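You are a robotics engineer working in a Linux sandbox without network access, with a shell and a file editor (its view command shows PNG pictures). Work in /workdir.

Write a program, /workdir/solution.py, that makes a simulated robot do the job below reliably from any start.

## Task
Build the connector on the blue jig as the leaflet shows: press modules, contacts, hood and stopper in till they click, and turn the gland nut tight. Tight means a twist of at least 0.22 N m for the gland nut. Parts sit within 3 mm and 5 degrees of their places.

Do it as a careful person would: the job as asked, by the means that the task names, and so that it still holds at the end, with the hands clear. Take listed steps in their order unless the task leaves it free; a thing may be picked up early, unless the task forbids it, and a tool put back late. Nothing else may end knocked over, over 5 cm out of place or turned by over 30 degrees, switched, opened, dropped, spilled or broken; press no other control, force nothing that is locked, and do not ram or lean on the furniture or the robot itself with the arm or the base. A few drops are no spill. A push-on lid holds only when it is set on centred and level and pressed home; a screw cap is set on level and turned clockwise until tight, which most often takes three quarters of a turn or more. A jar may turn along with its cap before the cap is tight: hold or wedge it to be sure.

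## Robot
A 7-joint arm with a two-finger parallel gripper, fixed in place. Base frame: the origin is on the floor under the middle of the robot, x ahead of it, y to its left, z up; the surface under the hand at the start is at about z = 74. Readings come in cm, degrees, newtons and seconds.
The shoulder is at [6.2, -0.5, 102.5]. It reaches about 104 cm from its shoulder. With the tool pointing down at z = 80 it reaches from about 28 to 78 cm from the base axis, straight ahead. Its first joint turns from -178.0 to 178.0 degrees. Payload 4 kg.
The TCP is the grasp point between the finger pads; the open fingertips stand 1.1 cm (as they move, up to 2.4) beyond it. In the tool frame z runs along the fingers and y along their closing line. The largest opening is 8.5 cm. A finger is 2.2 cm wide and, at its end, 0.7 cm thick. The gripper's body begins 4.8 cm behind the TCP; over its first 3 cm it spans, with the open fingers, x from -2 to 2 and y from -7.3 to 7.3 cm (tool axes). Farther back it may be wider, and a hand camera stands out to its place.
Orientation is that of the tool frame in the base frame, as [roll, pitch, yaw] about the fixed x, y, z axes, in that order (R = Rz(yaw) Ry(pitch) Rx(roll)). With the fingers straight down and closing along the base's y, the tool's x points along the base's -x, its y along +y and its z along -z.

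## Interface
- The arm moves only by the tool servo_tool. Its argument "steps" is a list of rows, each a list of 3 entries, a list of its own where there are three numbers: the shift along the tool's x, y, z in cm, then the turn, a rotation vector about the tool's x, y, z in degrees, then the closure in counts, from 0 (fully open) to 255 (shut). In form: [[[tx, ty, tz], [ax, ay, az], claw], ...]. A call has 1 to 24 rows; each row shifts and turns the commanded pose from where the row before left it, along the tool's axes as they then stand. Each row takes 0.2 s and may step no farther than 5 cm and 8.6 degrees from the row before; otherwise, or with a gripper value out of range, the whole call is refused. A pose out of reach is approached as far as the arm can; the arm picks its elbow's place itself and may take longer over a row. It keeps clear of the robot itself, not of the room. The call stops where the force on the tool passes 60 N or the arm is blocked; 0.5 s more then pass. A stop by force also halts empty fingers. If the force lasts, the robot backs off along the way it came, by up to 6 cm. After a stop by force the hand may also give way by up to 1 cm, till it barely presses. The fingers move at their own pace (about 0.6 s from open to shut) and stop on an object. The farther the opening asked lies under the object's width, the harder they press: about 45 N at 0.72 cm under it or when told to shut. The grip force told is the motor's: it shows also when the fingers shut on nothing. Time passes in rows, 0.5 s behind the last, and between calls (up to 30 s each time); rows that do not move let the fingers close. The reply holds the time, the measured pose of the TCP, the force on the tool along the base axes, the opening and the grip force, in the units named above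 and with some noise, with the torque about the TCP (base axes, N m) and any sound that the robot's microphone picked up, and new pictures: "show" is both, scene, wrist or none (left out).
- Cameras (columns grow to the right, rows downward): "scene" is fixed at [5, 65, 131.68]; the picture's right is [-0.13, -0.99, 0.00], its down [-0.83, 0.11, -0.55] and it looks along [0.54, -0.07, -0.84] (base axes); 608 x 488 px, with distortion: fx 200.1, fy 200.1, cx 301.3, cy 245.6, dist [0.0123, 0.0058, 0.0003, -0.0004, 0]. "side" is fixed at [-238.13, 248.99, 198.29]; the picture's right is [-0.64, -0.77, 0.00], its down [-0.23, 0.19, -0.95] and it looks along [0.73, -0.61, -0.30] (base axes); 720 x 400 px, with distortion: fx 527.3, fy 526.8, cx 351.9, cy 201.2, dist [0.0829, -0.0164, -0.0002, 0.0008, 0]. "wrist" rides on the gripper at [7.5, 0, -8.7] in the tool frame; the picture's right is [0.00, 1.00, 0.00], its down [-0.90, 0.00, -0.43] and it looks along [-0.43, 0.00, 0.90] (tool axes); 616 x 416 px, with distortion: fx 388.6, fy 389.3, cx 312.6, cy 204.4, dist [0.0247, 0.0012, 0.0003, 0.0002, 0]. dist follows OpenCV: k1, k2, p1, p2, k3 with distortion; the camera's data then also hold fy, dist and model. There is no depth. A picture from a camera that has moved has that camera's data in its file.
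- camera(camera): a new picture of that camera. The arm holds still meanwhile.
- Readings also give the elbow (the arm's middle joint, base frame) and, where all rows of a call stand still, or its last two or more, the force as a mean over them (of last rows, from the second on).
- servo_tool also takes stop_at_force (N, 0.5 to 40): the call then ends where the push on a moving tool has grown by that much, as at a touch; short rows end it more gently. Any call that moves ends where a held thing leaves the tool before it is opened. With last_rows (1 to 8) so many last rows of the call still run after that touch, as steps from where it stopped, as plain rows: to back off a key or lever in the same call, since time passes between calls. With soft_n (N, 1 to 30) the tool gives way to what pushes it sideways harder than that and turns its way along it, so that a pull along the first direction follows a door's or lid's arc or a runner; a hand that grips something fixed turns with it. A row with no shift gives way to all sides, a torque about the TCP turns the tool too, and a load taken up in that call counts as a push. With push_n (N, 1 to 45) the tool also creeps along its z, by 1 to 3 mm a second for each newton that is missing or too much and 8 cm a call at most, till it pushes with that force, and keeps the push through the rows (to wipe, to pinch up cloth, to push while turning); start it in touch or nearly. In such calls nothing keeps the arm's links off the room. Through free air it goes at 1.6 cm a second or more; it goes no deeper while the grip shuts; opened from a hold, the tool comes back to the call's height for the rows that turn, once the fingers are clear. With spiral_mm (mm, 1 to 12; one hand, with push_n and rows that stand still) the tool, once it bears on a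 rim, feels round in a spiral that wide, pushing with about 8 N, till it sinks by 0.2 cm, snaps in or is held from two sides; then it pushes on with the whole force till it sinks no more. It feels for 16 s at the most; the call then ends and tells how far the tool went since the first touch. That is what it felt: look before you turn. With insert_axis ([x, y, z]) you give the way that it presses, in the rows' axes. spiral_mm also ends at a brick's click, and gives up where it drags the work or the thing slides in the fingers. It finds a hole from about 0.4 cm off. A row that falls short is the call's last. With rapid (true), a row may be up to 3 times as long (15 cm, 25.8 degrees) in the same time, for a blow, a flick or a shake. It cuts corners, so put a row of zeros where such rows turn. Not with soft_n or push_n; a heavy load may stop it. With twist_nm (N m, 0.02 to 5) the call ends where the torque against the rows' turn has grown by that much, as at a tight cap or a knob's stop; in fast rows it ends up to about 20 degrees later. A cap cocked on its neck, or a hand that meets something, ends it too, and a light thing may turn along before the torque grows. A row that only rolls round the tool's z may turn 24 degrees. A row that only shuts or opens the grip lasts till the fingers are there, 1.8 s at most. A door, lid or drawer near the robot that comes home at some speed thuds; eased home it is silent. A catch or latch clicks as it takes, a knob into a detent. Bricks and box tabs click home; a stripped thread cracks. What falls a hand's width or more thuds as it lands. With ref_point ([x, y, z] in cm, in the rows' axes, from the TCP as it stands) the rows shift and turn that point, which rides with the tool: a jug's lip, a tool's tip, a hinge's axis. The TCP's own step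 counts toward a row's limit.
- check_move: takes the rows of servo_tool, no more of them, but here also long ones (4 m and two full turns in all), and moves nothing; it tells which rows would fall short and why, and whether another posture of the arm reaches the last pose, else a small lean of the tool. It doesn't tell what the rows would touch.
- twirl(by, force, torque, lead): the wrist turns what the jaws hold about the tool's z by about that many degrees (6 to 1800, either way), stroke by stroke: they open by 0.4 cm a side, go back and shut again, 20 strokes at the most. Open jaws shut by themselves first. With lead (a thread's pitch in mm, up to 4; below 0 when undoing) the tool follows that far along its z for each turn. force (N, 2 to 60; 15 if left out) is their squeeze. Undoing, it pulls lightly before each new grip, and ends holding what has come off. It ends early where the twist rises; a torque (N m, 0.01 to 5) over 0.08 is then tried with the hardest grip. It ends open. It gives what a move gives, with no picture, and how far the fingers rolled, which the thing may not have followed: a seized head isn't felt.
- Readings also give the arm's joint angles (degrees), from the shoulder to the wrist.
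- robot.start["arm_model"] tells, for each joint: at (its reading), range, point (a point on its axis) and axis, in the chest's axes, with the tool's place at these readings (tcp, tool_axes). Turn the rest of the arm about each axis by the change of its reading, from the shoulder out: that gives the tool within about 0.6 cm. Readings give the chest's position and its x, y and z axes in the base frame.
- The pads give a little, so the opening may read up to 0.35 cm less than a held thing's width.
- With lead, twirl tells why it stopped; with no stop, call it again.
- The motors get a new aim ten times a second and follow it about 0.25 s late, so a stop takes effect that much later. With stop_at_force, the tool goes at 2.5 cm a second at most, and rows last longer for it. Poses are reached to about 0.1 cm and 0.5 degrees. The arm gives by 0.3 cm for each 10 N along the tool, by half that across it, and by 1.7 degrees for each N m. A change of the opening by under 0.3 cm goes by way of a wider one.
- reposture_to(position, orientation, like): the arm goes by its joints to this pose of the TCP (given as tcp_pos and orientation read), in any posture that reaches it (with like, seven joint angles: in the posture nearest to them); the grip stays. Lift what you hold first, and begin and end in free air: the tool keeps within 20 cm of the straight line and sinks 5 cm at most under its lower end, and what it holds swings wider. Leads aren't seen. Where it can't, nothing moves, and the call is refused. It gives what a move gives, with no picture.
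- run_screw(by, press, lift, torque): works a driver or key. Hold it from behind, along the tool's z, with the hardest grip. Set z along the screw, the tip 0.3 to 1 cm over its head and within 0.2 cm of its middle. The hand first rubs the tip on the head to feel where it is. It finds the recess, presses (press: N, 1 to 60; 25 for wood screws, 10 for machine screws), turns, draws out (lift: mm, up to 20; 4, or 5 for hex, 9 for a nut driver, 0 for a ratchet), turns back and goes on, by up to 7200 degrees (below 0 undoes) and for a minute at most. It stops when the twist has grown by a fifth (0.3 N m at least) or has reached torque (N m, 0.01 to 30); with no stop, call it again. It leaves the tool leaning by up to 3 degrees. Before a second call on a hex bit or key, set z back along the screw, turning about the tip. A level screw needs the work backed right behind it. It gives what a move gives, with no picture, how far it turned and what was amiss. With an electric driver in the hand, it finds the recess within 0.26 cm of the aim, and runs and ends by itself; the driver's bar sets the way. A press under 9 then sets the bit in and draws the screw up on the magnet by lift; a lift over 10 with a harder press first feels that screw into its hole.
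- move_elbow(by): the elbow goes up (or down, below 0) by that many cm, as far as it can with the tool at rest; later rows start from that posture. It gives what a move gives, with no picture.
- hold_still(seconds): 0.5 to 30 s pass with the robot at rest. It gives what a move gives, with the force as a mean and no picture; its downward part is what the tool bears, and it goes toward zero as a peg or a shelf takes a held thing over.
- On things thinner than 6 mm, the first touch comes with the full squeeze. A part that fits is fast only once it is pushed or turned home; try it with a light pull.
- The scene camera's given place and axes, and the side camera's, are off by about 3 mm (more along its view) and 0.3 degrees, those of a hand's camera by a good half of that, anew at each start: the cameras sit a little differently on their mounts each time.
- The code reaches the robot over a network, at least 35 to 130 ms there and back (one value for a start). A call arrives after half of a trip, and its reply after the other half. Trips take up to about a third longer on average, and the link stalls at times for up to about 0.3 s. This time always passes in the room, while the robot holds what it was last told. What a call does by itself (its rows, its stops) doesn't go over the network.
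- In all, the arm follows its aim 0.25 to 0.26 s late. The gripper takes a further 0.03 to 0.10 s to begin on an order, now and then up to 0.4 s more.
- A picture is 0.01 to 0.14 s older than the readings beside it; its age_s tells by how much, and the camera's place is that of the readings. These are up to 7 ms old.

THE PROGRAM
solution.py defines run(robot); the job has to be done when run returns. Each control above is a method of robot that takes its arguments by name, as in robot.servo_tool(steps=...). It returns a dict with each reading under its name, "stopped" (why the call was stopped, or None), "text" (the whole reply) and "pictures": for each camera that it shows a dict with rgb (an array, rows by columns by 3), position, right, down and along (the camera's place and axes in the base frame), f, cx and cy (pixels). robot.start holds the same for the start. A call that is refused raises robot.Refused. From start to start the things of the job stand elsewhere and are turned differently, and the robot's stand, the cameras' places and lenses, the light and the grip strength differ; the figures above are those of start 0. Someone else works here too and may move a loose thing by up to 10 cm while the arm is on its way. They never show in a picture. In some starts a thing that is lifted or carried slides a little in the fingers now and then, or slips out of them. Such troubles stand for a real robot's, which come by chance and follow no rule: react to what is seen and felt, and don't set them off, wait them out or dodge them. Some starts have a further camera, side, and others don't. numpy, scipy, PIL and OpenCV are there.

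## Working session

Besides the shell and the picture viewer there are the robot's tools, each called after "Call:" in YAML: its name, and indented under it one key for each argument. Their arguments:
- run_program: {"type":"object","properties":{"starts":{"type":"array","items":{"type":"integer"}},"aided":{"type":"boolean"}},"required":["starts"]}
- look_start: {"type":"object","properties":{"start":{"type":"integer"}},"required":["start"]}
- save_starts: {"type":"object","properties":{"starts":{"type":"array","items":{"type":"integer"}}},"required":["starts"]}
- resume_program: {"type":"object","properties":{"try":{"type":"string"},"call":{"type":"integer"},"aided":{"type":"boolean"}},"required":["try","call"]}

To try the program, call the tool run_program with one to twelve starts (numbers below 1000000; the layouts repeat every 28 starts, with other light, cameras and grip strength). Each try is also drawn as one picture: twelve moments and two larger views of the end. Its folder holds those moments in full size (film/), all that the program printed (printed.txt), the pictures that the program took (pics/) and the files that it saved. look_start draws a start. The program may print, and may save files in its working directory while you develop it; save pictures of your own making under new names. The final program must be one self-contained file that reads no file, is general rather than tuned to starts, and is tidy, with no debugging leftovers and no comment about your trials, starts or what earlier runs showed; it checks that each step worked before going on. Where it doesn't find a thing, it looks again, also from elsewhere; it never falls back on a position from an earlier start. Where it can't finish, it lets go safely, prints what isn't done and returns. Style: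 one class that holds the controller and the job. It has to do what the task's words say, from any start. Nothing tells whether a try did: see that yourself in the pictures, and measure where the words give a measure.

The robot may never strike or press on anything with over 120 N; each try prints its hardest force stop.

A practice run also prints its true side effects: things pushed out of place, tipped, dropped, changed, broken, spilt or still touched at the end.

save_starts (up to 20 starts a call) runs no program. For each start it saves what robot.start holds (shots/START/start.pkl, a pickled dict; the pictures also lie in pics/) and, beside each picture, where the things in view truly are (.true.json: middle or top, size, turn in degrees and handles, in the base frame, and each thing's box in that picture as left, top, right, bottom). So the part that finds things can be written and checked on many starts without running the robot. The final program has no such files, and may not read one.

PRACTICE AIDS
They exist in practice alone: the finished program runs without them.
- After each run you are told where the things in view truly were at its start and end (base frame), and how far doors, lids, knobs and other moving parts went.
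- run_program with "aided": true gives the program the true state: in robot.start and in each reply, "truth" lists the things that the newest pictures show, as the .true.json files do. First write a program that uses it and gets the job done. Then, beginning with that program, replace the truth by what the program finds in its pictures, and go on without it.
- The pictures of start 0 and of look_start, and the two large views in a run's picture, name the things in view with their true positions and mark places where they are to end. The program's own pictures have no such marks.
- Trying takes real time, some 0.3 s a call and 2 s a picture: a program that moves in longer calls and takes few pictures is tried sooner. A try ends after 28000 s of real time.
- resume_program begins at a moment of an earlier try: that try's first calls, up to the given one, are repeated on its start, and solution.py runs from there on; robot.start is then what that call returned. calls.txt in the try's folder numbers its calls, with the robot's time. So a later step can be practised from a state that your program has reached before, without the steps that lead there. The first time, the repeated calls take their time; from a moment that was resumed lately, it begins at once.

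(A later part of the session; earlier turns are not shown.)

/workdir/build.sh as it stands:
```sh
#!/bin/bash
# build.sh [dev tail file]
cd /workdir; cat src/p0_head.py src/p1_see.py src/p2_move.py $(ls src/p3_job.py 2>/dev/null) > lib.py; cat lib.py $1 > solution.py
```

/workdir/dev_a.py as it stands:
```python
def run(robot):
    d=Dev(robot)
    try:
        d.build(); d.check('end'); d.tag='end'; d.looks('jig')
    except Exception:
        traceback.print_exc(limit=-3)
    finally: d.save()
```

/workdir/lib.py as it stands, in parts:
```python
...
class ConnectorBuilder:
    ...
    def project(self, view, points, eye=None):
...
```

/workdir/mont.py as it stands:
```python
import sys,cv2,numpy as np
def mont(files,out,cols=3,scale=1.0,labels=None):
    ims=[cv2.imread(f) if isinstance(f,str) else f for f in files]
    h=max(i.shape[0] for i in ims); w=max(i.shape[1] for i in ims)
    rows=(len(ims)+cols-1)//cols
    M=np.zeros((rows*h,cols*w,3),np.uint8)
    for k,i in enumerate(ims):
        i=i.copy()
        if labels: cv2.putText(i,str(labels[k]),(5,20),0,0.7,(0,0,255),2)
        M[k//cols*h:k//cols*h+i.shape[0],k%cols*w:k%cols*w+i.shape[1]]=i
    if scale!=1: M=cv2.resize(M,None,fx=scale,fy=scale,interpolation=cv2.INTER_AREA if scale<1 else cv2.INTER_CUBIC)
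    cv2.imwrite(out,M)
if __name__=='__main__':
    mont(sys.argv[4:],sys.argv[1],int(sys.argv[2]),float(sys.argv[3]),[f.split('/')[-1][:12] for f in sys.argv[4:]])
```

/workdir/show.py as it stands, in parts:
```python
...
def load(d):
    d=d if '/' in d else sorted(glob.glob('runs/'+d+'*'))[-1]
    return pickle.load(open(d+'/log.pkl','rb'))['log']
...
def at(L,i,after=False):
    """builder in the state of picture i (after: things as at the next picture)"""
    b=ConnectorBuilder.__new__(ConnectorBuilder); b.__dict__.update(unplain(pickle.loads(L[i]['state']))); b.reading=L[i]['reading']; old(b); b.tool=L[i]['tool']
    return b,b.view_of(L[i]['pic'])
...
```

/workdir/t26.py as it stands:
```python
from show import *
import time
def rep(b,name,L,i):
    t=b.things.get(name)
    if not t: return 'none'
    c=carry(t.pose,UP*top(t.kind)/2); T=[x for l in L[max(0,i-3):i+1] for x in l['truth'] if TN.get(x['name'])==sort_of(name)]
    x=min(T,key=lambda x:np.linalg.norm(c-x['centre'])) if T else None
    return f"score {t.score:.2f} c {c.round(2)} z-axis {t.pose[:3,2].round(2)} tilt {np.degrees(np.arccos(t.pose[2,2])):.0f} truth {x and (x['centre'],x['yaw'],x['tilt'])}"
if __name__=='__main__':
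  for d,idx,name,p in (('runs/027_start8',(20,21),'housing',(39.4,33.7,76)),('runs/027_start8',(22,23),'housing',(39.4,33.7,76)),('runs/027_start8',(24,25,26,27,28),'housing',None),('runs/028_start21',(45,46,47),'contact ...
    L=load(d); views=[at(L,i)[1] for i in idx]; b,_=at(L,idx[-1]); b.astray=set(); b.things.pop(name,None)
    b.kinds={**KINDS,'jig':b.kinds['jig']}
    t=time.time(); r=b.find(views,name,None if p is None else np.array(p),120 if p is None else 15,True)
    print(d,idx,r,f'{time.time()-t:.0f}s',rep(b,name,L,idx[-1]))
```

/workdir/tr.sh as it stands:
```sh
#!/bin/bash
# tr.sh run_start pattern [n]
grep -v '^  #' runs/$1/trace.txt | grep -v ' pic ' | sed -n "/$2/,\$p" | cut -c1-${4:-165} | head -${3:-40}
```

```bash
cd /workdir && grep -v ' pic ' runs/033_start19/trace.txt | sed -n '/CK housing/,$p' | cut -c1-190 | head -120
```

```text
== CK housing call 20 t=62.8 cpu=34
  #21 servo 24  p[41.36, -19.19, 90.83] f[-0.4, -0.8, 0.9] tq0.05 w8.51 j3 43.6 j7 -40.8   
  #22 servo 9  p[45.43, -22.18, 92.92] f[1.2, 1.4, -0.1] tq-0.03 w8.51 j3 63.4 j7 -78.5   
  #23 move_ 0 {'by': 3.5484135864893744} p[45.34, -22.3, 92.83] f[-0.4, 0.9, 0.8] tq0.0 w8.51 j3 38.9 j7 -116.3   
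  #25 servo 24  p[47.29, -32.01, 93.89] f[0.4, -0.7, 0.3] tq0.0 w8.51 j3 -20.8 j7 56.1   
  #26 servo 2  p[48.34, -32.7, 94.71] f[-0.6, -0.3, -0.7] tq-0.02 w8.51 j3 -24.6 j7 66.2   
 find housing True 0.80 [ 49.43 -29.09  78.06] err [ 0.03  0.01 -0.04] yaw -0.3 tilt 0.0/0
 find hood True 0.85 [ 57.96 -27.82  80.19]
 plan housing (0.15, 1.1) yaw 90 lean 0 roll 0 tight 0 slant 0 cost 2.85 cpu 0
  #28 servo 6  p[49.35, -28.94, 87.03] f[-0.4, 0.0, -0.3] tq-0.03 w1.52 j3 -11.5 j7 35.9   
 track housing True m0.72 s0.63 [-0.06 -0.07  0.    0.    0.    0.01] [ 49.37 -29.15  78.06] err [-0.03 -0.05 -0.04] yaw -0.3 tilt 0.0/0
  #30 servo 9 {'stop_at_force': 8} p[49.44, -29.22, 82.76] f[0.2, -0.2, -0.2] tq0.03 w1.52 j3 -10.5 j7 35.3   
  #31 servo 9 {'stop_at_force': 6} p[49.33, -29.17, 79.76] f[0.5, 0.8, 0.8] tq0.03 w1.52 j3 -9.9 j7 34.9   
  #32 servo 1  p[49.31, -29.17, 79.75] f[0.2, -0.2, 0.7] tq0.01 w0.22 j3 -9.9 j7 34.9   
  #33 servo 3  p[49.24, -29.14, 83.25] f[-0.6, -0.5, -3.4] tq-0.02 w0.22 j3 -10.4 j7 35.5   
  #34 servo 24  p[39.32, 7.27, 95.44] f[-0.9, 0.2, -3.1] tq0.03 w0.22 j3 3.7 j7 -119.4   
  #35 servo 6  p[39.34, 7.12, 82.64] f[-0.4, -0.1, -3.0] tq-0.01 w0.22 j3 1.8 j7 -119.2   
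 hold m0.88 s0.41 [ 0.05  0.08 -0.11  0.   -0.52  0.  ] moved [ 0.04  0.08 -0.11] -0.5 [39.24  7.06 81.06] err [-0.06  0.06  0.06] yaw -0.2 tilt 0.6/0
  #37 servo 6  p[32.56, 9.72, 94.99] f[0.5, 0.2, -2.7] tq0.02 w0.22 j3 1.2 j7 -128.7   
 track jig True m0.98 s0.43 [ 0.09  0.2   0.    0.    0.   -0.11] [39.37  7.49 75.36] err [ 0.07  0.19 -0.04] yaw -0.4 tilt 0.0/0
  #39 servo 6  p[39.35, 7.38, 82.81] f[0.5, 0.0, -3.6] tq-0.03 w0.22 j3 3.1 j7 -118.9   
 hold m0.90 s0.41 [ 0.05  0.07 -0.1   0.   -0.46  0.  ] moved [ 0.03  0.07 -0.1 ] -0.5 [39.25  7.32 81.22] err [-0.05  0.12  0.02] yaw 0.4 tilt 0.3/0
  #41 servo 3 {'stop_at_force': 8} p[39.44, 7.57, 81.33] f[-0.4, -0.3, -3.8] tq-0.05 w0.22 j3 2.9 j7 -118.4   
  #42 servo 2 {'stop_at_force': 8} p[39.44, 7.56, 80.76] f[-0.3, -0.9, -3.8] tq0.05 w0.22 j3 3.0 j7 -118.6   
  #43 servo 12 {'stop_at_force': 8} p[39.44, 7.51, 80.05] f[-1.3, -0.9, -3.4] tq-0.08 w0.22 j3 3.2 j7 -118.7 stopped in row 6: TOUCH  
  #44 servo 9 {'stop_at_force': 8} p[39.41, 7.49, 79.88] f[-1.9, -1.5, -3.1] tq0.04 w0.22 j3 3.4 j7 -118.6 stopped in row 4: TOUCH  
  #45 servo 8 {'push_n': 8, 'insert_axis': [-0.01, -0.01, 1.0], 'spiral_mm': 4} p[38.5, 7.77, 78.94] f[-1.1, -1.0, 3.2] tq-0.04 w0.22 j3 3.9 j7 -118.6   [-0.89, 0.29, -0.07]
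  #46 servo 1  p[38.51, 7.79, 78.96] f[0.1, -0.3, -0.2] tq-0.01 w0.81 j3 3.9 j7 -118.5   
 inserted left 0.10 clicked False
  #47 servo 4  p[38.32, 7.75, 82.69] f[-0.2, -0.5, -0.1] tq-0.01 w0.81 j3 5.5 j7 -119.5   
  #48 servo 3  p[38.42, 7.82, 85.6] f[0.5, -0.1, -0.2] tq0.01 w8.5 j3 6.3 j7 -120.2   
 track jig True m0.68 s0.71 [ 0.17  0.12  0.    0.    0.   -0.56] [38.56  7.82 75.36] err [ 0.06  0.22 -0.04] yaw 0.0 tilt 0.0/0
 lies_on True m0.80 s0.57 [ 0.07  0.1   0.18 -1.3   0.58 -0.36] [38.44  7.72 77.45] err [-0.06  0.12  0.15] yaw -0.4 tilt 1.4/0
== CK orange call 49 t=131.5 cpu=43
 plan orange (3.64, 2.2) yaw 180 lean 0 roll 0 tight 0 slant 0 cost 0.63 cpu 0
  #50 servo 24  p[51.0, 25.85, 93.91] f[-0.6, -0.2, 0.7] tq0.03 w5.03 j3 -24.2 j7 -13.6   
  #51 servo 13  p[52.46, 35.12, 86.03] f[0.5, 0.7, -0.8] tq0.0 w5.03 j3 -35.6 j7 31.5   
 track orange True m0.90 s1.00 [-0.03 -0.06  0.    0.    0.   -0.12] [52.44 35.15 79.  ] err [ 0.04 -0.05  0.  ] yaw -0.5 tilt 0.0/0
  #53 servo 4 {'stop_at_force': 8} p[52.48, 35.19, 84.14] f[0.0, -0.1, 0.8] tq0.02 w5.03 j3 -34.6 j7 30.4   
  #54 servo 9 {'stop_at_force': 6} p[52.53, 35.24, 81.29] f[0.1, -0.2, 0.5] tq0.02 w5.03 j3 -33.5 j7 29.6   
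  #55 servo 1  p[52.41, 35.19, 81.29] f[0.2, -0.3, 0.5] tq0.02 w5.03 j3 -33.5 j7 29.5   
  #56 servo 1  p[52.42, 35.18, 81.3] f[-0.3, 0.6, 0.2] tq0.03 w3.64 j3 -33.4 j7 29.1   
  #57 servo 3  p[52.45, 35.12, 84.92] f[0.7, -0.4, 0.1] tq-0.02 w3.64 j3 -34.4 j7 30.4   
  #58 servo 24  p[43.12, 6.25, 86.77] f[0.3, 0.1, -1.6] tq0.0 w3.64 j3 -11.3 j7 -36.2   
  #59 servo 1  p[43.06, 6.33, 86.2] f[1.0, 0.3, -0.4] tq-0.02 w3.64 j3 -11.2 j7 -36.5   
 hold m0.92 s0.69 [-0.02 -0.02  0.01  0.   -0.4   0.  ] moved [-0.04 -0.02  0.01] -0.4 [43.    6.37 83.9 ] err [-0.1   0.07  0.  ] yaw -0.8 tilt 0.6/0
 track jig True m0.77 s0.41 [-0.13 -0.16  0.    0.    0.   -0.25] [38.43  7.66 75.36] err [-0.07  0.06 -0.04] yaw -0.2 tilt 0.0/0
  #61 servo 3 {'stop_at_force': 8} p[42.75, 6.07, 84.78] f[0.6, 0.4, -0.8] tq0.01 w3.64 j3 -10.7 j7 -36.8   
  #62 servo 2 {'stop_at_force': 8} p[42.95, 6.03, 84.29] f[-0.3, -0.8, -0.8] tq0.01 w3.64 j3 -10.1 j7 -37.5   
  #63 servo 1  p[42.86, 5.96, 84.19] f[-0.3, -0.6, 0.3] tq0.0 w3.64 j3 -10.1 j7 -37.5   
  #64 servo 1  p[42.81, 6.07, 84.19] f[-0.3, 0.3, -0.4] tq0.02 w3.64 j3 -10.1 j7 -37.7   
  #65 servo 13 {'stop_at_force': 16} p[42.86, 6.0, 81.81] f[0.1, -0.4, 6.3] tq0.0 w3.64 j3 -9.1 j7 -38.3   
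  #66 servo 1  p[42.85, 5.99, 81.81] f[-0.5, -0.1, 1.3] tq0.0 w4.32 j3 -9.1 j7 -38.3   
 inserted left 1.25 clicked False
  #67 servo 3  p[42.75, 6.0, 85.15] f[-0.1, -0.5, -0.3] tq0.01 w4.32 j3 -10.2 j7 -37.0   
  #68 servo 1  p[42.77, 5.99, 85.15] f[-0.6, -0.7, 0.1] tq-0.01 w0.0 j3 -10.2 j7 -36.7   
  #69 servo 1 {'stop_at_force': 8} p[42.82, 6.0, 85.03] f[-0.2, 0.1, 0.4] tq-0.01 w0.0 j3 -10.4 j7 -36.5   
  #70 servo 17 {'stop_at_force': 22} p[42.92, 6.04, 82.97] f[0.2, 0.0, 0.5] tq0.01 w0.0 j3 -9.4 j7 -37.2 stopped in row 17: TOUCH snap 
  #71 servo 2  p[42.67, 6.04, 84.98] f[0.2, 0.3, -0.6] tq-0.02 w0.0 j3 -10.0 j7 -36.5   
 pressed left 0.04 clicked True
== CK contact call 71 t=171.1 cpu=44
  #72 servo 17  p[37.03, 35.49, 91.04] f[-0.9, -0.9, 1.1] tq0.02 w8.5 j3 11.5 j7 -134.0   
  #74 servo 24  p[46.82, 34.47, 91.49] f[0.2, -0.2, -0.8] tq-0.01 w8.5 j3 -41.4 j7 35.9   
  #75 servo 3  p[47.82, 36.12, 92.94] f[0.8, 0.3, 0.3] tq-0.01 w8.5 j3 -48.2 j7 52.5   
  #76 move_ 0 {'by': 4.805097149073333} p[47.8, 36.13, 92.97] f[-0.6, 0.0, -0.1] tq0.01 w8.5 j3 0.5 j7 77.9   
 find block True 0.93 [44.74 38.05 75.31]
 plan contact 5 (1.0, 2.45) yaw 45 lean 0 roll 0 tight 0 slant 0 cost 0.30 cpu 0
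  #78 servo 12  p[41.99, 35.62, 83.65] f[0.9, 0.3, 0.0] tq0.02 w2.42 j3 22.3 j7 13.8   
 track contact 5 True m0.85 s0.61 [-0.02 -0.01  0.    0.    0.    0.  ] [42.   35.55 76.66] err [-0.1  -0.05 -0.04] yaw -0.0 tilt 0.0/0
  #80 servo 4 {'stop_at_force': 8} p[42.04, 35.59, 81.94] f[0.5, 0.4, 0.0] tq0.0 w2.42 j3 21.5 j7 14.5   
  #81 servo 8 {'stop_at_force': 6} p[42.0, 35.49, 79.33] f[-0.4, 0.5, -0.3] tq0.03 w2.42 j3 20.3 j7 15.3   
  #82 servo 1  p[41.99, 35.49, 79.32] f[0.9, -0.5, -0.5] tq0.03 w0.97 j3 20.3 j7 15.3   
  #83 servo 3  p[42.08, 35.4, 82.87] f[0.3, 0.8, -1.5] tq0.0 w0.97 j3 21.3 j7 13.9   
 INJECT ('hover', 0, 2, 6)
  #84 servo 18  p[42.37, 5.17, 89.27] f[-0.1, -0.3, -0.1] tq0.01 w0.97 j3 20.6 j7 71.1   
  #85 servo 1  p[42.36, 5.16, 89.28] f[0.5, -0.3, 0.1] tq-0.01 w3.46 j3 20.5 j7 71.4   
  #86 servo 3  p[42.36, 5.16, 89.27] f[-0.5, -0.8, -0.6] tq-0.01 w3.46 j3 20.5 j7 71.4   
 TROUBLE injected drop
  #87 servo 1  p[42.36, 5.16, 89.28] f[-1.2, 0.5, -0.6] tq0.02 w1.75 j3 20.5 j7 71.4   
  #88 servo 2  p[42.31, 5.0, 90.31] f[-1.1, -0.1, 0.3] tq-0.01 w1.75 j3 20.7 j7 71.0   
== CK contact call 88 t=206.9 cpu=49
  #89 servo 11  p[39.09, 6.31, 93.83] f[-0.1, -0.2, -0.5] tq0.0 w8.53 j3 28.1 j7 1.5   
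 track jig True m0.80 s0.82 [ 0.09 -0.08  0.    0.    0.    0.08] [38.52  7.58 75.36] err [ 0.02 -0.02 -0.04] yaw -0.2 tilt 0.0/0
 track jig True m0.80 s0.82 [ 0.   -0.    0.    0.    0.    0.01] [38.52  7.58 75.36] err [ 0.02 -0.02 -0.04] yaw -0.2 tilt 0.0/0
 lies_on False m0.29 s0.67 [ 0.    0.01 -0.04 -0.11  0.01  0.  ] [42.39  5.19 82.76] err [-0.21  0.09  2.06] yaw 0.0 tilt 0.3/0
  #91 servo 15  p[35.3, -6.7, 99.32] f[0.2, 0.4, -0.5] tq-0.05 w8.53 j3 48.1 j7 130.0   
  #93 servo 14  p[49.45, 6.21, 103.01] f[-0.8, 0.2, 0.0] tq0.0 w8.53 j3 54.2 j7 21.8   
  #94 move_ 0 {'by': 3.2043599133594114} p[49.44, 6.17, 103.03] f[0.4, 0.5, -0.4] tq0.03 w8.53 j3 36.6 j7 14.2   
  #96 servo 14  p[32.33, 14.69, 99.19] f[0.0, 0.0, 0.1] tq-0.03 w8.53 j3 42.5 j7 -111.3   
 find contact 5 False 
  #98 servo 4  p[32.23, 14.69, 109.88] f[0.2, 0.2, 0.8] tq0.0 w8.53 j3 39.9 j7 -102.8   
  #99 repos 0  p[47.02, 22.82, 118.95] f[0.3, 1.2, 0.9] tq0.03 w8.53 j3 4.9 j7 -0.2   
  #101 repos 0  p[33.5, 38.1, 118.97] f[-0.3, -0.1, -0.1] tq0.0 w8.53 j3 -2.4 j7 0.5   
  #103 repos 0  p[52.89, 3.34, 118.95] f[0.8, 0.1, 0.3] tq0.01 w8.53 j3 1.6 j7 1.0   
  #105 repos 0  p[49.88, -16.78, 118.97] f[0.0, 0.0, 0.5] tq0.03 w8.53 j3 4.7 j7 -0.3   
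  #107 repos 0  p[38.7, -33.77, 119.0] f[0.1, 0.6, -0.3] tq0.02 w8.53 j3 0.6 j7 0.7   
 find contact 5 True 0.60 [41.61  4.81 80.78] err [-0.99 -0.29  0.08] yaw -0.0 tilt 29.0/0
  #109 servo 19  p[36.38, -2.82, 89.45] f[-0.5, -0.7, -0.9] tq0.01 w8.53 j3 -15.3 j7 136.3   
  #111 servo 15  p[44.08, 5.23, 93.28] f[-0.6, -0.2, 0.2] tq-0.02 w8.53 j3 3.5 j7 1.1   
  #113 servo 15  p[34.42, 10.82, 89.4] f[-0.6, 0.0, -0.1] tq0.02 w8.53 j3 23.2 j7 -133.3   
 find contact 5 False 
  #115 servo 21  p[35.96, -32.15, 96.95] f[0.2, 0.0, 0.3] tq0.02 w8.53 j3 22.2 j7 9.3   
 find contact 5 False 
  #117 servo 7  p[35.08, -13.28, 97.09] f[-0.2, -0.8, 0.1] tq0.03 w8.53 j3 9.9 j7 -3.5   
 find contact 5 False 
  #119 servo 7  p[34.84, 4.5, 97.21] f[0.9, -1.2, -0.2] tq0.04 w8.53 j3 -4.4 j7 3.1   
 find contact 5 True 0.85 [42.5   5.12 81.4 ] err [-0.1   0.02  0.7 ] yaw -0.0 tilt 0.0/0
  #121 servo 13  p[37.12, -2.39, 89.95] f[0.3, 0.2, -0.2] tq0.0 w8.53 j3 -13.9 j7 135.1   
  #123 servo 15  p[45.09, 5.44, 93.9] f[-0.1, -0.5, 0.6] tq0.01 w8.53 j3 4.3 j7 1.5   
  #125 servo 15  p[35.3, 10.89, 90.13] f[0.6, 0.0, -0.4] tq0.0 w8.53 j3 23.4 j7 -131.8   
 find contact 5 False 
  #127 servo 14  p[35.68, 22.52, 97.13] f[0.0, -0.7, -0.2] tq0.01 w8.53 j3 4.1 j7 0.0   
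 find contact 5 False 
  #129 servo 7  p[36.13, 41.8, 96.89] f[-0.1, -0.1, -0.4] tq-0.01 w8.53 j3 -3.4 j7 -2.0   
 find contact 5 False 
  #131 servo 24  p[51.6, -22.21, 96.9] f[-0.3, 1.2, 0.7] tq-0.01 w8.53 j3 26.4 j7 14.7   
  #132 servo 7  p[58.02, -32.69, 96.71] f[0.0, -0.7, -0.1] tq0.01 w8.53 j3 28.0 j7 16.6   
 find contact 5 False 
  #134 servo 24  p[42.69, 29.97, 96.92] f[0.4, 0.5, -0.9] tq0.01 w8.53 j3 2.1 j7 1.0   
  #135 servo 8  p[58.3, 42.43, 96.91] f[-0.6, -0.3, 0.2] tq-0.02 w8.53 j3 2.0 j7 1.4   
```

```bash
cd /workdir && ./tr.sh 033_start10 'CK stopper' 50 190; cat runs/033_start10/printed.txt; cat show.py
```

```text
== CK stopper call 151 t=361.1 cpu=79
 plan stopper (1.8, 1.1) yaw 15 lean 0 roll 0 tight 0 slant 0 cost 0.04 cpu 0
 track stopper True m1.00 s0.68 [-0.08 -0.1   0.    0.    0.    0.  ] [42.97 10.5  75.3 ] err [-0.03  0.    0.  ] yaw 0.0 tilt 0.0/0
 INJECT ('foot', 0.2, 0)
 TROUBLE injected drop
== CK stopper call 165 t=385.4 cpu=80
 find stopper True 0.72 [46.41  6.02 73.89] err [ 0.01  0.02 -1.41] yaw -0.0 tilt 3.0/180
 find stopper True 0.86 [46.44  5.97 73.82] err [ 0.04 -0.03 -1.48] yaw -0.0 tilt 0.7/180
 plan stopper (1.8, 1.7) yaw 15 lean 0 roll 0 tight 0 slant 1 cost 3.54 cpu 1
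 track stopper True m0.80 s0.68 [-0.06 -0.    0.    0.    0.    0.  ] [46.38  5.97 73.82] err [-0.02 -0.03 -1.48] yaw -0.0 tilt 0.7/180
 hold m0.46 s0.76 [-0.02  0.02  0.18  0.    0.72  0.  ] moved [-0.   -0.01  0.06] -0.1 [36.97 -3.64 91.72] err [-0.03  0.06 -1.48] yaw -0.0 tilt 0.5/179
 track jig True m0.81 s0.54 [ 0.23 -0.15  0.    0.    0.    0.36] [37.2  -3.83 75.38] err [-0.   -0.03 -0.02] yaw -0.3 tilt 0.0/0
 inserted left -0.59 clicked False
 pressed left 1.10 clicked False
 pressed left 1.11 clicked False
 TROUBLE the stopper is not home
== CK stopper call 207 t=481.3 cpu=98
 track jig True m0.79 s0.45 [-0.01  0.05  0.    0.    0.   -0.  ] [37.19 -3.77 75.38] err [-0.01  0.03 -0.02] yaw -0.3 tilt 0.0/0
 track jig True m0.79 s0.45 [0. 0. 0. 0. 0. 0.] [37.19 -3.77 75.38] err [-0.01  0.03 -0.02] yaw -0.3 tilt 0.0/0
 lies_on True m0.95 s0.51 [-0.04 -0.   -0.06 -0.03 -0.13  0.  ] [37.21 -3.81 87.77] err [-0.09  0.09 -1.13] yaw -0.0 tilt 0.1/180
 pressed left 1.11 clicked False
 pressed left 1.09 clicked False
 TROUBLE the stopper is not home
== CK stopper call 221 t=504.8 cpu=99
 find stopper True 0.80 [37.22 -3.8  87.42] err [-0.08  0.1  -1.48] yaw 0.0 tilt 7.4/180
 find stopper True 0.75 [37.33 -3.8  87.44] err [ 0.03  0.1  -1.46] yaw -0.0 tilt 3.9/180
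 plan stopper (1.8, 1.1) yaw 105 lean 0 roll 0 tight 0 slant 4 cost 1.05 cpu 0
 track stopper True m0.53 s0.51 [-0.21  0.43 -0.   -0.17 -0.14  0.  ] [37.54 -3.86 87.42] err [ 0.24  0.04 -1.48] yaw -0.0 tilt 3.9/180
 hold m0.46 s0.65 [-0.01  0.    0.01  0.    2.56  0.  ] moved [0. 0. 0.] -0.0 [37.61 -3.77 90.33] err [ 0.61 -0.07 -3.07] yaw -0.0 tilt 15.8/178
 TROUBLE the stopper has swung in the fingers
 hold m0.00 s0.84 [0. 0. 0. 0. 0. 0.] moved [0. 0. 0.] -0.0 [43.82  9.87 78.7 ] err [-0.28 -0.03 -3.1 ] yaw -0.0 tilt 0.1/163
 put down stopper [43.91  9.74 74.62] err [ 6.41  1.64 -0.18] yaw -0.0 tilt 0.1/73
== CK stopper call 249 t=579.5 cpu=125
 find stopper True 0.64 [37.47  8.06 74.81] err [-0.03 -0.04  0.01] yaw -0.0 tilt 70.6/73
 find stopper True 0.63 [38.12  8.18 74.21] err [ 0.62  0.08 -0.59] yaw 0.0 tilt 1.6/73
 plan stopper (1.8, 1.1) yaw 0 lean -8 roll 0 tight 0 slant 7 cost 2.82 cpu 0
 track stopper True m0.87 s0.70 [-0.05  0.02  0.    0.    0.    0.  ] [38.07  8.2  74.21] err [ 0.57  0.1  -0.59] yaw 0.0 tilt 1.6/73
 hold m0.45 s0.70 [ 0.05 -0.02 -0.04  0.    0.45  0.  ] moved [0. 0. 0.] -0.0 [37.29 -3.69 91.85] err [ 0.49  0.01 -0.75] yaw -0.0 tilt 0.1/73
 track jig True m0.77 s0.51 [ 0.03 -0.03  0.    0.    0.    0.12] [37.22 -3.8  75.38] err [ 0.02 -0.   -0.02] yaw -0.2 tilt 0.0/0
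 inserted left -0.23 clicked False
 pressed left 0.30 clicked False
 TROUBLE None
== CK end call 283 t=661.2 cpu=143
[0, 14, 15, 17] {'grommet': [('foot', 0.3, 40)], 'stopper': [('foot', 0.2, 0)]}
Trouble: injected drop
Trouble: injected drop
Trouble: the stopper is not home
Trouble: the stopper is not home
Trouble: the stopper has swung in the fingers
The connector is built.
import sys,glob,pickle,cv2,os,types
import numpy as np
exec(open('/workdir/lib.py').read()); exec(open('/workdir/dev.py').read())
from mont import mont
def load(d):
    d=d if '/' in d else sorted(glob.glob('runs/'+d+'*'))[-1]
    return pickle.load(open(d+'/log.pkl','rb'))['log']
def old(b):
    if not hasattr(b,'astray'): b.astray=set(); b.fitted=[]; b.misses=[]; b.turns=0
    b.kinds={**KINDS,'jig':b.kinds['jig']}
    for n,t in b.things.items():
        if n!='jig': t.kind=KINDS[sort_of(n)]
    if b.held and not hasattr(b.held,'askew'): b.held.askew=abs(getattr(b.held,'lean',0))>40; b.held.lost=False; b.held.lean=getattr(b.held,'lean',0)
    if b.held and not hasattr(b.held,"awkward"): b.held.awkward=b.held.tight=False
def at(L,i,after=False):
    """builder in the state of picture i (after: things as at the next picture)"""
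    b=ConnectorBuilder.__new__(ConnectorBuilder); b.__dict__.update(unplain(pickle.loads(L[i]['state']))); b.reading=L[i]['reading']; old(b); b.tool=L[i]['tool']
    return b,b.view_of(L[i]['pic'])
def draw(b,view,S=1,things=None):
    im=cv2.resize(view.picture['rgb'][...,::-1],None,fx=S,fy=S,interpolation=cv2.INTER_CUBIC)
    T=[(t.kind,t.pose,view.free) for t in b.things.values()] if things is None else things
    if b.held and things is None: T.append((b.held.kind,view.tool@b.held.grip,view.past_fingers))
    for k,p,m in T:
        P=b.contour(view,k,p); ok=b.in_sight(view,P[0]+.06*P[2],[(q,x.solids) for x,q,_ in T],m)
        for q in b.project(view,P[0][ok]): cv2.circle(im,(int(round((q[0]+.5)*S-.5)),int(round((q[1]+.5)*S-.5))),1,(255,0,255),-1)
    return im
if __name__=='__main__':
    L=load(sys.argv[1]); f=sys.argv[2:]; raw='raw' in f
    sel=[i for i,l in enumerate(L) if any((x.isdigit() and int(x)==i) or (not x.isdigit() and x in l['tag']) for x in f)]
    n=len(sel); cols=1 if n==1 else 2 if n<=4 else 3; S=2.4 if n==1 else 1.5 if n<=4 else 1
    mont([draw(*at(L,i),S,[] if raw else None) for i in sel],'tmp/a.png',cols,1,[f"{i} {L[i]['tag']}" for i in sel])
```

```bash
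cd /workdir && export OMP_NUM_THREADS=1 OPENBLAS_NUM_THREADS=1; grep ' pic ' runs/033_start19/trace.txt | sed -n 14,32p; cat > t42.py <<'E'
exec(open('show.py').read().split("if __name__")[0])
L=load('runs/033_start19')
sel=[i for i,l in enumerate(L) if 'has_landed' in l['tag']][:1]
i=sel[0]; print(i)
ims=[]
for k in (i,i+1,i+2,i+3):
    b,v=at(L,k); c=[t for t in L[k]['truth'] if 'contact' in t['name'] and t['centre'][2]>79]
    print(c)
    p=b.project(v,np.array([42.6,5.1,80.7])).astype(int)
    im=v.picture['rgb'][...,::-1]
    ims.append(cv2.resize(cv2.getRectSubPix(im,(180,150),(float(p[0]),float(p[1]))),None,fx=4,fy=4,interpolation=cv2.INTER_CUBIC))
mont(ims,'tmp/a.png',2,1,['a','b','c','d'])
E
python t42.py
```

```text
 pic 13 housing measure_assembly<bring
 pic 14 housing check_hold<check_hold
 pic 15 housing make_fast<do_step
 pic 16 orange hover<pick
 pic 17 orange check_hold<check_hold
 pic 18 contact look_at<looks
 pic 19 contact look_at<looks
 pic 20 contact hover<pick
 pic 21 contact look_at<has_landed
 pic 22 contact look_at<look_round
 pic 23 contact look_at<look_round
 pic 24 contact look_at<look_round
 pic 25 contact overlook<sweep
 pic 26 contact overlook<sweep
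 pic 27 contact overlook<sweep
 pic 28 contact overlook<sweep
 pic 29 contact overlook<sweep
 pic 30 contact look_at<look_round
 pic 31 contact look_at<look_round
21
[{'name': 'power contact', 'centre': [42.6, 5.1, 80.7], 'size': [1.0, 1.0, 4.4], 'yaw': -79.0, 'tilt': 0, 'foot_top_z': [78.5, 82.9]}]
[{'name': 'power contact', 'centre': [42.6, 5.1, 80.7], 'size': [1.0, 1.0, 4.4], 'yaw': -79.0, 'tilt': 0, 'foot_top_z': [78.5, 82.9]}]
[{'name': 'power contact', 'centre': [42.6, 5.1, 80.7], 'size': [1.0, 1.0, 4.4], 'yaw': -79.0, 'tilt': 0, 'foot_top_z': [78.5, 82.9]}]
[{'name': 'power contact', 'centre': [42.6, 5.1, 80.7], 'size': [1.0, 1.0, 4.4], 'yaw': -79.0, 'tilt': 0, 'foot_top_z': [78.5, 82.9]}]
```

View /workdir/tmp/a.png

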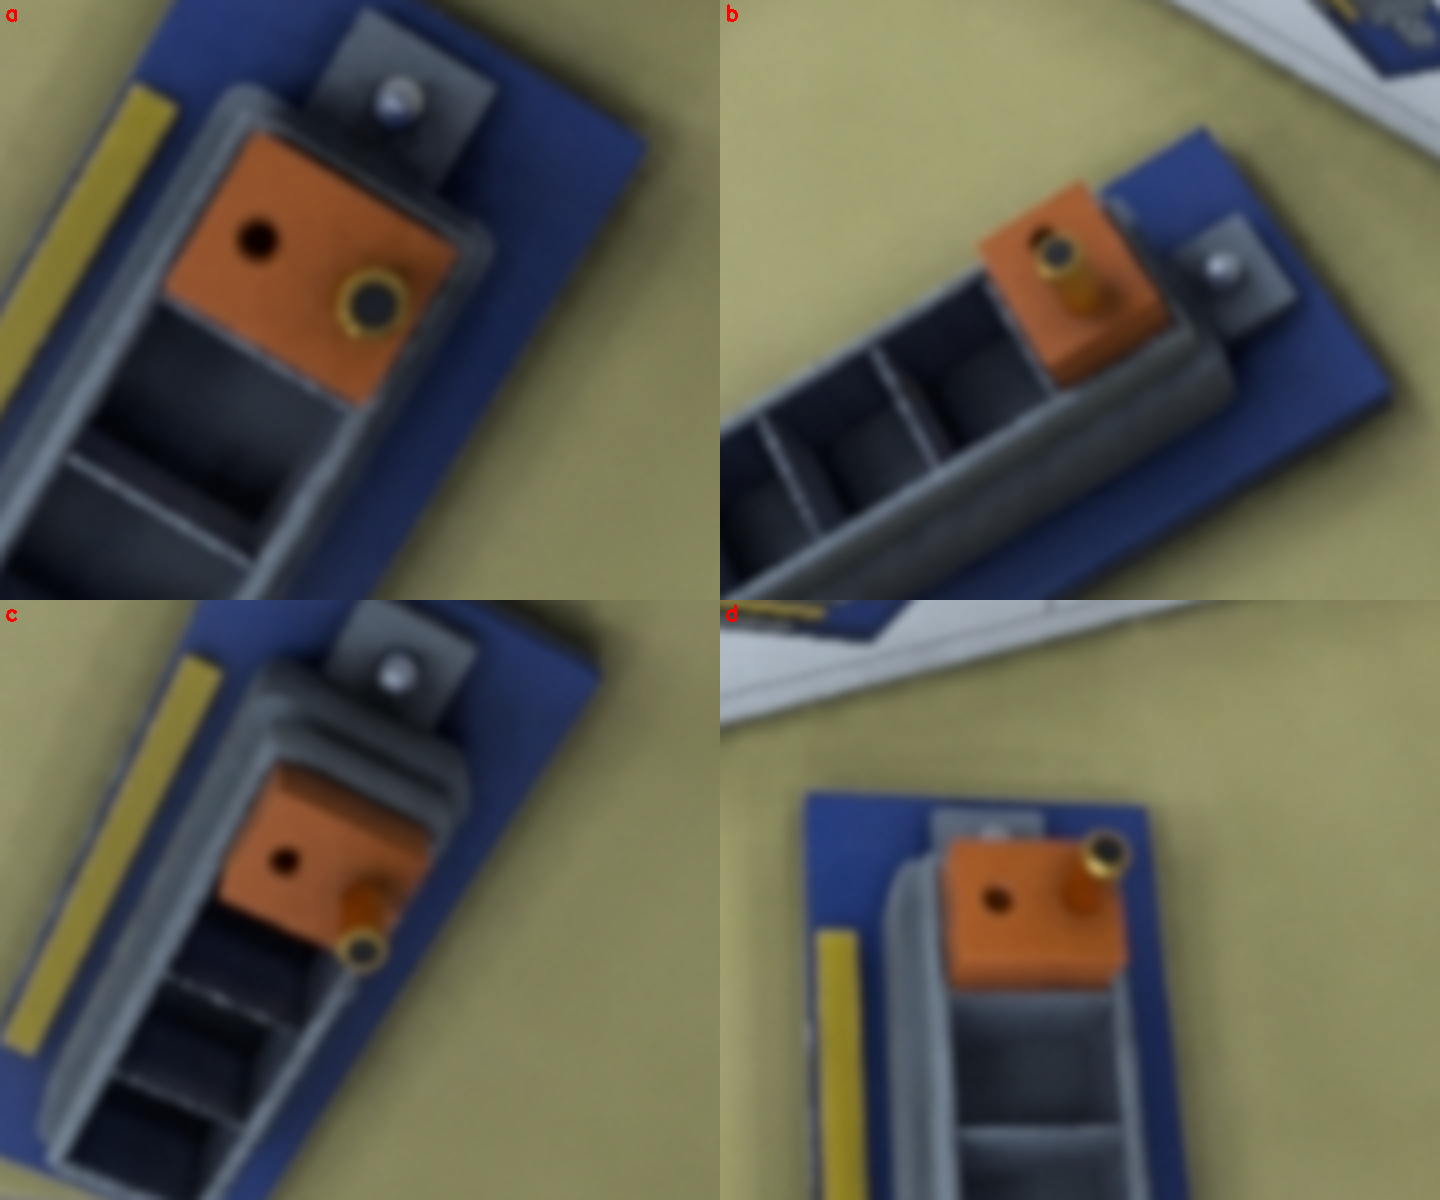

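```bash
cd /workdir && grep -l "fallen\|astray" t*.py; for f in t36.py t38.py t41.py t33.py; do echo "--- $f"; cat $f | cut -c1-220 | head -30; done; python - <<'E'
import json,glob
for f in sorted(glob.glob('shots/*/pics/*scene*.true.json'))[:3]:
    T=json.load(open(f)); T=T if isinstance(T,list) else T.get('things',T)
    print(f,[(t['name'],t.get('centre')) for t in T if 'stopper' in t['name'] or 'block' in t['name'] or 'nut' in t['name']], sum('contact' in t['name'] for t in T))
E
```

```text
t26.py
t28.py
t29.py
t40.py
--- t36.py
from show import *
ims=[]
for d in ('runs/032_start33','runs/032_start34'):
    L=load(d); I=[i for i,l in enumerate(L) if 'hood' in l['tag']]
    h=[i for i in I if 'hover' in L[i]['tag']][0]
    ims+= [draw(*at(L,i),1) for i in (I[1],h)]
    b,v=at(L,h); P=b.things['hood'].pose
    az=b.azimuth(P[:3,3]); print(d,'az',az,'r',np.linalg.norm((P[:3,3]-b.shoulder)[:2]),'axis in radial frame',(turn(z=-az)@P)[:3,2].round(2),'long axis',(turn(z=-az)@P)[:3,0].round(2))
    for askew in (False,True):
      n=0
      for g in b.grasps('hood',askew):
        r=b.reach_for(g)
        if not hasattr(g,'approach'): continue
        goal=P@g.approach
        ok=b.solve(goal) is not None
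        if ok or r:
            n+=1
            if n<9: print(askew,g.hold[:2],g.yaw,g.lean,g.roll,'slant %.0f cost %.1f'%(g.slant,g.cost),'ok',bool(r),'clear %.2f'%b.clearance([goal],3.9,['hood']),'lift',b.solve(shift(z=LIFT)@goal) is not None, 'set',bool
mont(ims,'tmp/a.png',2,1,['']*4)
--- t38.py
from show import *
import time
# holds whose plain fit is poor or whose truth differs from the grip as taken
out=[]
for d in sorted(glob.glob('runs/032_*')+glob.glob('runs/031_*')+glob.glob('runs/028_*')+glob.glob('runs/027_*')+glob.glob('runs/026_*')):
    try: L=load(d)
    except Exception as e: continue
    for i,l in enumerate(L):
        if 'check_hold' not in l['tag']: continue
        try: b,v=at(L,i); h=b.held; P=b.tool@h.taken
        except Exception as e: continue
        c=carry(P,UP*top(h.kind)/2); T=[t for t in l['truth'] if TN.get(t['name'])==sort_of(h.name)]
        t=min(T,key=lambda t:np.linalg.norm(c-t['centre'])) if T else None
        if t and np.linalg.norm(c-t['centre'])>4: t=None
        r=b.fit([v],[(h.kind,P)],(0.05,0.05,0.3,0,1,0),[],in_hand=True,frame=b.tool@shift(z=1.5))
        tilt=np.degrees(np.arccos(min(1,P[2,2])))
        e=(b.tool[:3,:3].T@(t['centre']-c)).round(2) if t else None
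        if r.match<0.7 or t and (np.linalg.norm(e)>0.45 or abs(wrap(t['tilt']-tilt,180))>4):
            print(d[5:],i,h.name,h.lean,'m%.2f n%d'%(r.match,r.count),e,t and t['tilt'],'%.0f'%tilt); out.append((d,i))
pickle.dump(out,open('tmp/holds.pkl','wb'))
--- t41.py
from show import *
for d,name in (('runs/031_start19','contact 6'),):
    L=load(d); b,v=at(L,len(L)-1); P=b.things[name].pose; print(b.arm['range'])
    R=[]
    for g in b.grasps(name,True,True):
        if g.roll: continue
        w=g.hold.width; goal=P@g.tips@DOWN@shift(z=-fingertip(w))
        dp=min(0.6, b.clearance([shift(z=0.5) @ goal], w, [name], margin=-9) - 0.57); goal=shift(z=-dp)@goal
        c=[b.clearance([goal],g.opening,[name],margin=0),b.clearance([goal],g.opening,[name],margin=-9),dp+1.1*abs(goal[2,0])]
        R.append((c[0],g.hold[:2],g.hold.at,g.yaw,g.lean,round(g.slant),np.round(c,2),b.solve(goal) is not None, b.solve(goal,False).round()[6] if c[0]>-.1 and c[2]>0.1 else None))
    for r in sorted([r for r in R if r[6][2]>0.1],key=lambda r:-r[0])[:12]: print(r[1:])
--- t33.py
from show import *
for d,i,name in (('runs/030_start16',34,'contact 5'),('runs/030_start19',-1,'contact 6')):
    L=load(d)
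    if i<0: i=[k for k,l in enumerate(L) if 'hover<pick' in l['tag']][-1]
    b,v=at(L,i); seat=(-1.5*CELL_PITCH,-HOLE_Y,4.4); print(d,'contact az',b.azimuth(b.things[name].pose[:3,3]),'axis',heading(b.things[name].pose[:3,2]),'jig',heading(b.things['jig'].pose[:3,0]),b.azimuth(b.things['jig']
    for g in b.grasps(name):
        if g.roll==0 and abs(g.lean) in (36,45,54) and g.yaw%180==0:
            r=b.reach_for(name,g); g.name=name; g.kind=KINDS['contact']
            if not hasattr(g,'hand'): print(g.yaw,g.lean,'no depth'); continue
            p=b.things[name].pose@g.approach
            print(g.yaw,g.lean,'reach',bool(r),b.solve(p,False).round(0),'clear',b.clearance([p],2.4,[name]).round(2))
            for yaw in np.subtract((90,270),g.yaw):
                pose=b.things['jig'].pose@shift(*seat)@turn(z=yaw)@g.hand; ab=shift(z=5.2)@pose
                print('    set',yaw,b.solve(pose) is not None,b.solve(ab) is not None,b.solve(pose,False).round(0),'room',b.clearance([pose,ab],2,[name,'jig']).round(1),'clear',b.clearance([shift(z=1)@pose],1.7,set(b.thi
print(b.arm['range'])
shots/0/pics/000_scene.true.json [] 8
shots/1/pics/000_scene.true.json [] 7
shots/10/pics/000_scene.true.json [('gland nut', [45.9, 39.7, 78.0]), ('gland stopper', [43.0, 10.5, 75.3]), ('connector parts block', [43.3, 40.2, 75.6])] 4
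```

```bash
cd /workdir && cat t29.py; echo ----; cat t28.py | head -30; cat ed.py
```

```text
from show import *
ims=[];lab=[]
for r,I,c in (('029_start20',(22,23,24),(20,22.7,76.2)),('029_start17',(21,22,23),None),('029_start16',(21,22,23),(4.4,40.6,74.5)),('029_start19',(22,23,24),(44.7,5.3,81.1))):
    L=load('runs/'+r)
    for i in I:
        b,v=at(L,i); name=[n for n in b.astray][0]
        if c is None: c=b.things[name].pose[:3,3]+(0,0,3)
        q=b.project(v,np.array(c,float)); R=45
        cut=lambda im:cv2.resize(cv2.getRectSubPix(im,(2*R,2*R),(float(q[0]),float(q[1]))),(300,300),interpolation=cv2.INTER_CUBIC)
        e=b.evidence(v,name); ims+= [cut(v.picture['rgb'][...,::-1].copy()),cut(np.uint8(np.dstack([(e+0.4)*180]*3)))]; lab+=[f'{r[4:]} {i}','']
mont(ims,'tmp/a.png',6,1,lab)
----
# offline: replay all fallen finds of given runs. python t28.py run...
from t26 import *
import sys,re
from multiprocessing import Pool
def jobs(d):
    L=load(d); out=[]; i=0
    while i<len(L):
        g=L[i]['tag'].split()[-1]
        if g=='look_at<look_round' and i+2<len(L): idx=[i,i+1,i+2]
        elif g=='overlook<sweep' and L[i]['tag'][0]!=' ':
            idx=[i]
            while idx[-1]+1<len(L) and L[idx[-1]+1]['tag']==L[i]['tag'] and len(idx)<5: idx.append(idx[-1]+1)
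        else: i+=1; continue
        out.append((d,idx,g)); i=idx[-1]+1
    return out
def one(a):
    d,idx,g=a; L=load(d); views=[at(L,i)[1] for i in idx]; b,_=at(L,idx[-1]); sort=L[idx[0]]['tag'].split()[0]
    names=[n for n in b.astray if sort_of(n)==sort]
    if not names: return ''
    name=names[0]; p=None
    if 'round' in g:
        A=0;B=0
        for v in views:
            e=b.eye(v); n=e[:3,:3]@turn(x=0)[:3,2]; Pm=np.eye(3)-np.outer(n,n); A=A+Pm; B=B+Pm@e[:3,3]
        p=np.linalg.solve(A,B)
    b.things.pop(name,None); t=time.process_time(); r=b.find(views,name,p,120 if p is None else 15,True)
    return f"{d[5:]} {idx[0]} {g[-5:]} {name} {time.process_time()-t:.0f}s {rep(b,name,L,idx[-1])}"
if __name__=='__main__':
    n=int(sys.argv[1]); J=[j for d in sys.argv[2:] for j in jobs(d)[:n]]
    with Pool(os.cpu_count()) as P:
def sub(f,a,b,n=1):
    s=open(f).read(); assert a in s,(f,a); open(f,'w').write(s.replace(a,b) if n==0 else s.replace(a,b,n))
def swap(f,a,b,new):
    s=open(f).read(); i=s.index(a); j=s.index(b,i+1) if b else len(s); open(f,'w').write(s[:i]+new+s[j:])
H,S,M,J=['src/'+x for x in ('p0_head.py','p1_see.py','p2_move.py','p3_job.py')]
```

```bash
cd /workdir && export OMP_NUM_THREADS=1 OPENBLAS_NUM_THREADS=1; cp -r src src_033; ./build.sh "dev.py dev_a.py"; tail -3 t28.py; time python t28.py 6 runs/033_* runs/031_* runs/030_* > tmp/base_fallen.txt 2>&1; cat tmp/base_fallen.txt | cut -c1-150
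```

```text
    with Pool(os.cpu_count()) as P:
        for r in P.imap(one,J):
            if r: print(r,flush=True)
Still running in the background as job /tmp/bash_jobs.1000/1e0faae5464e (pid 9603).
```

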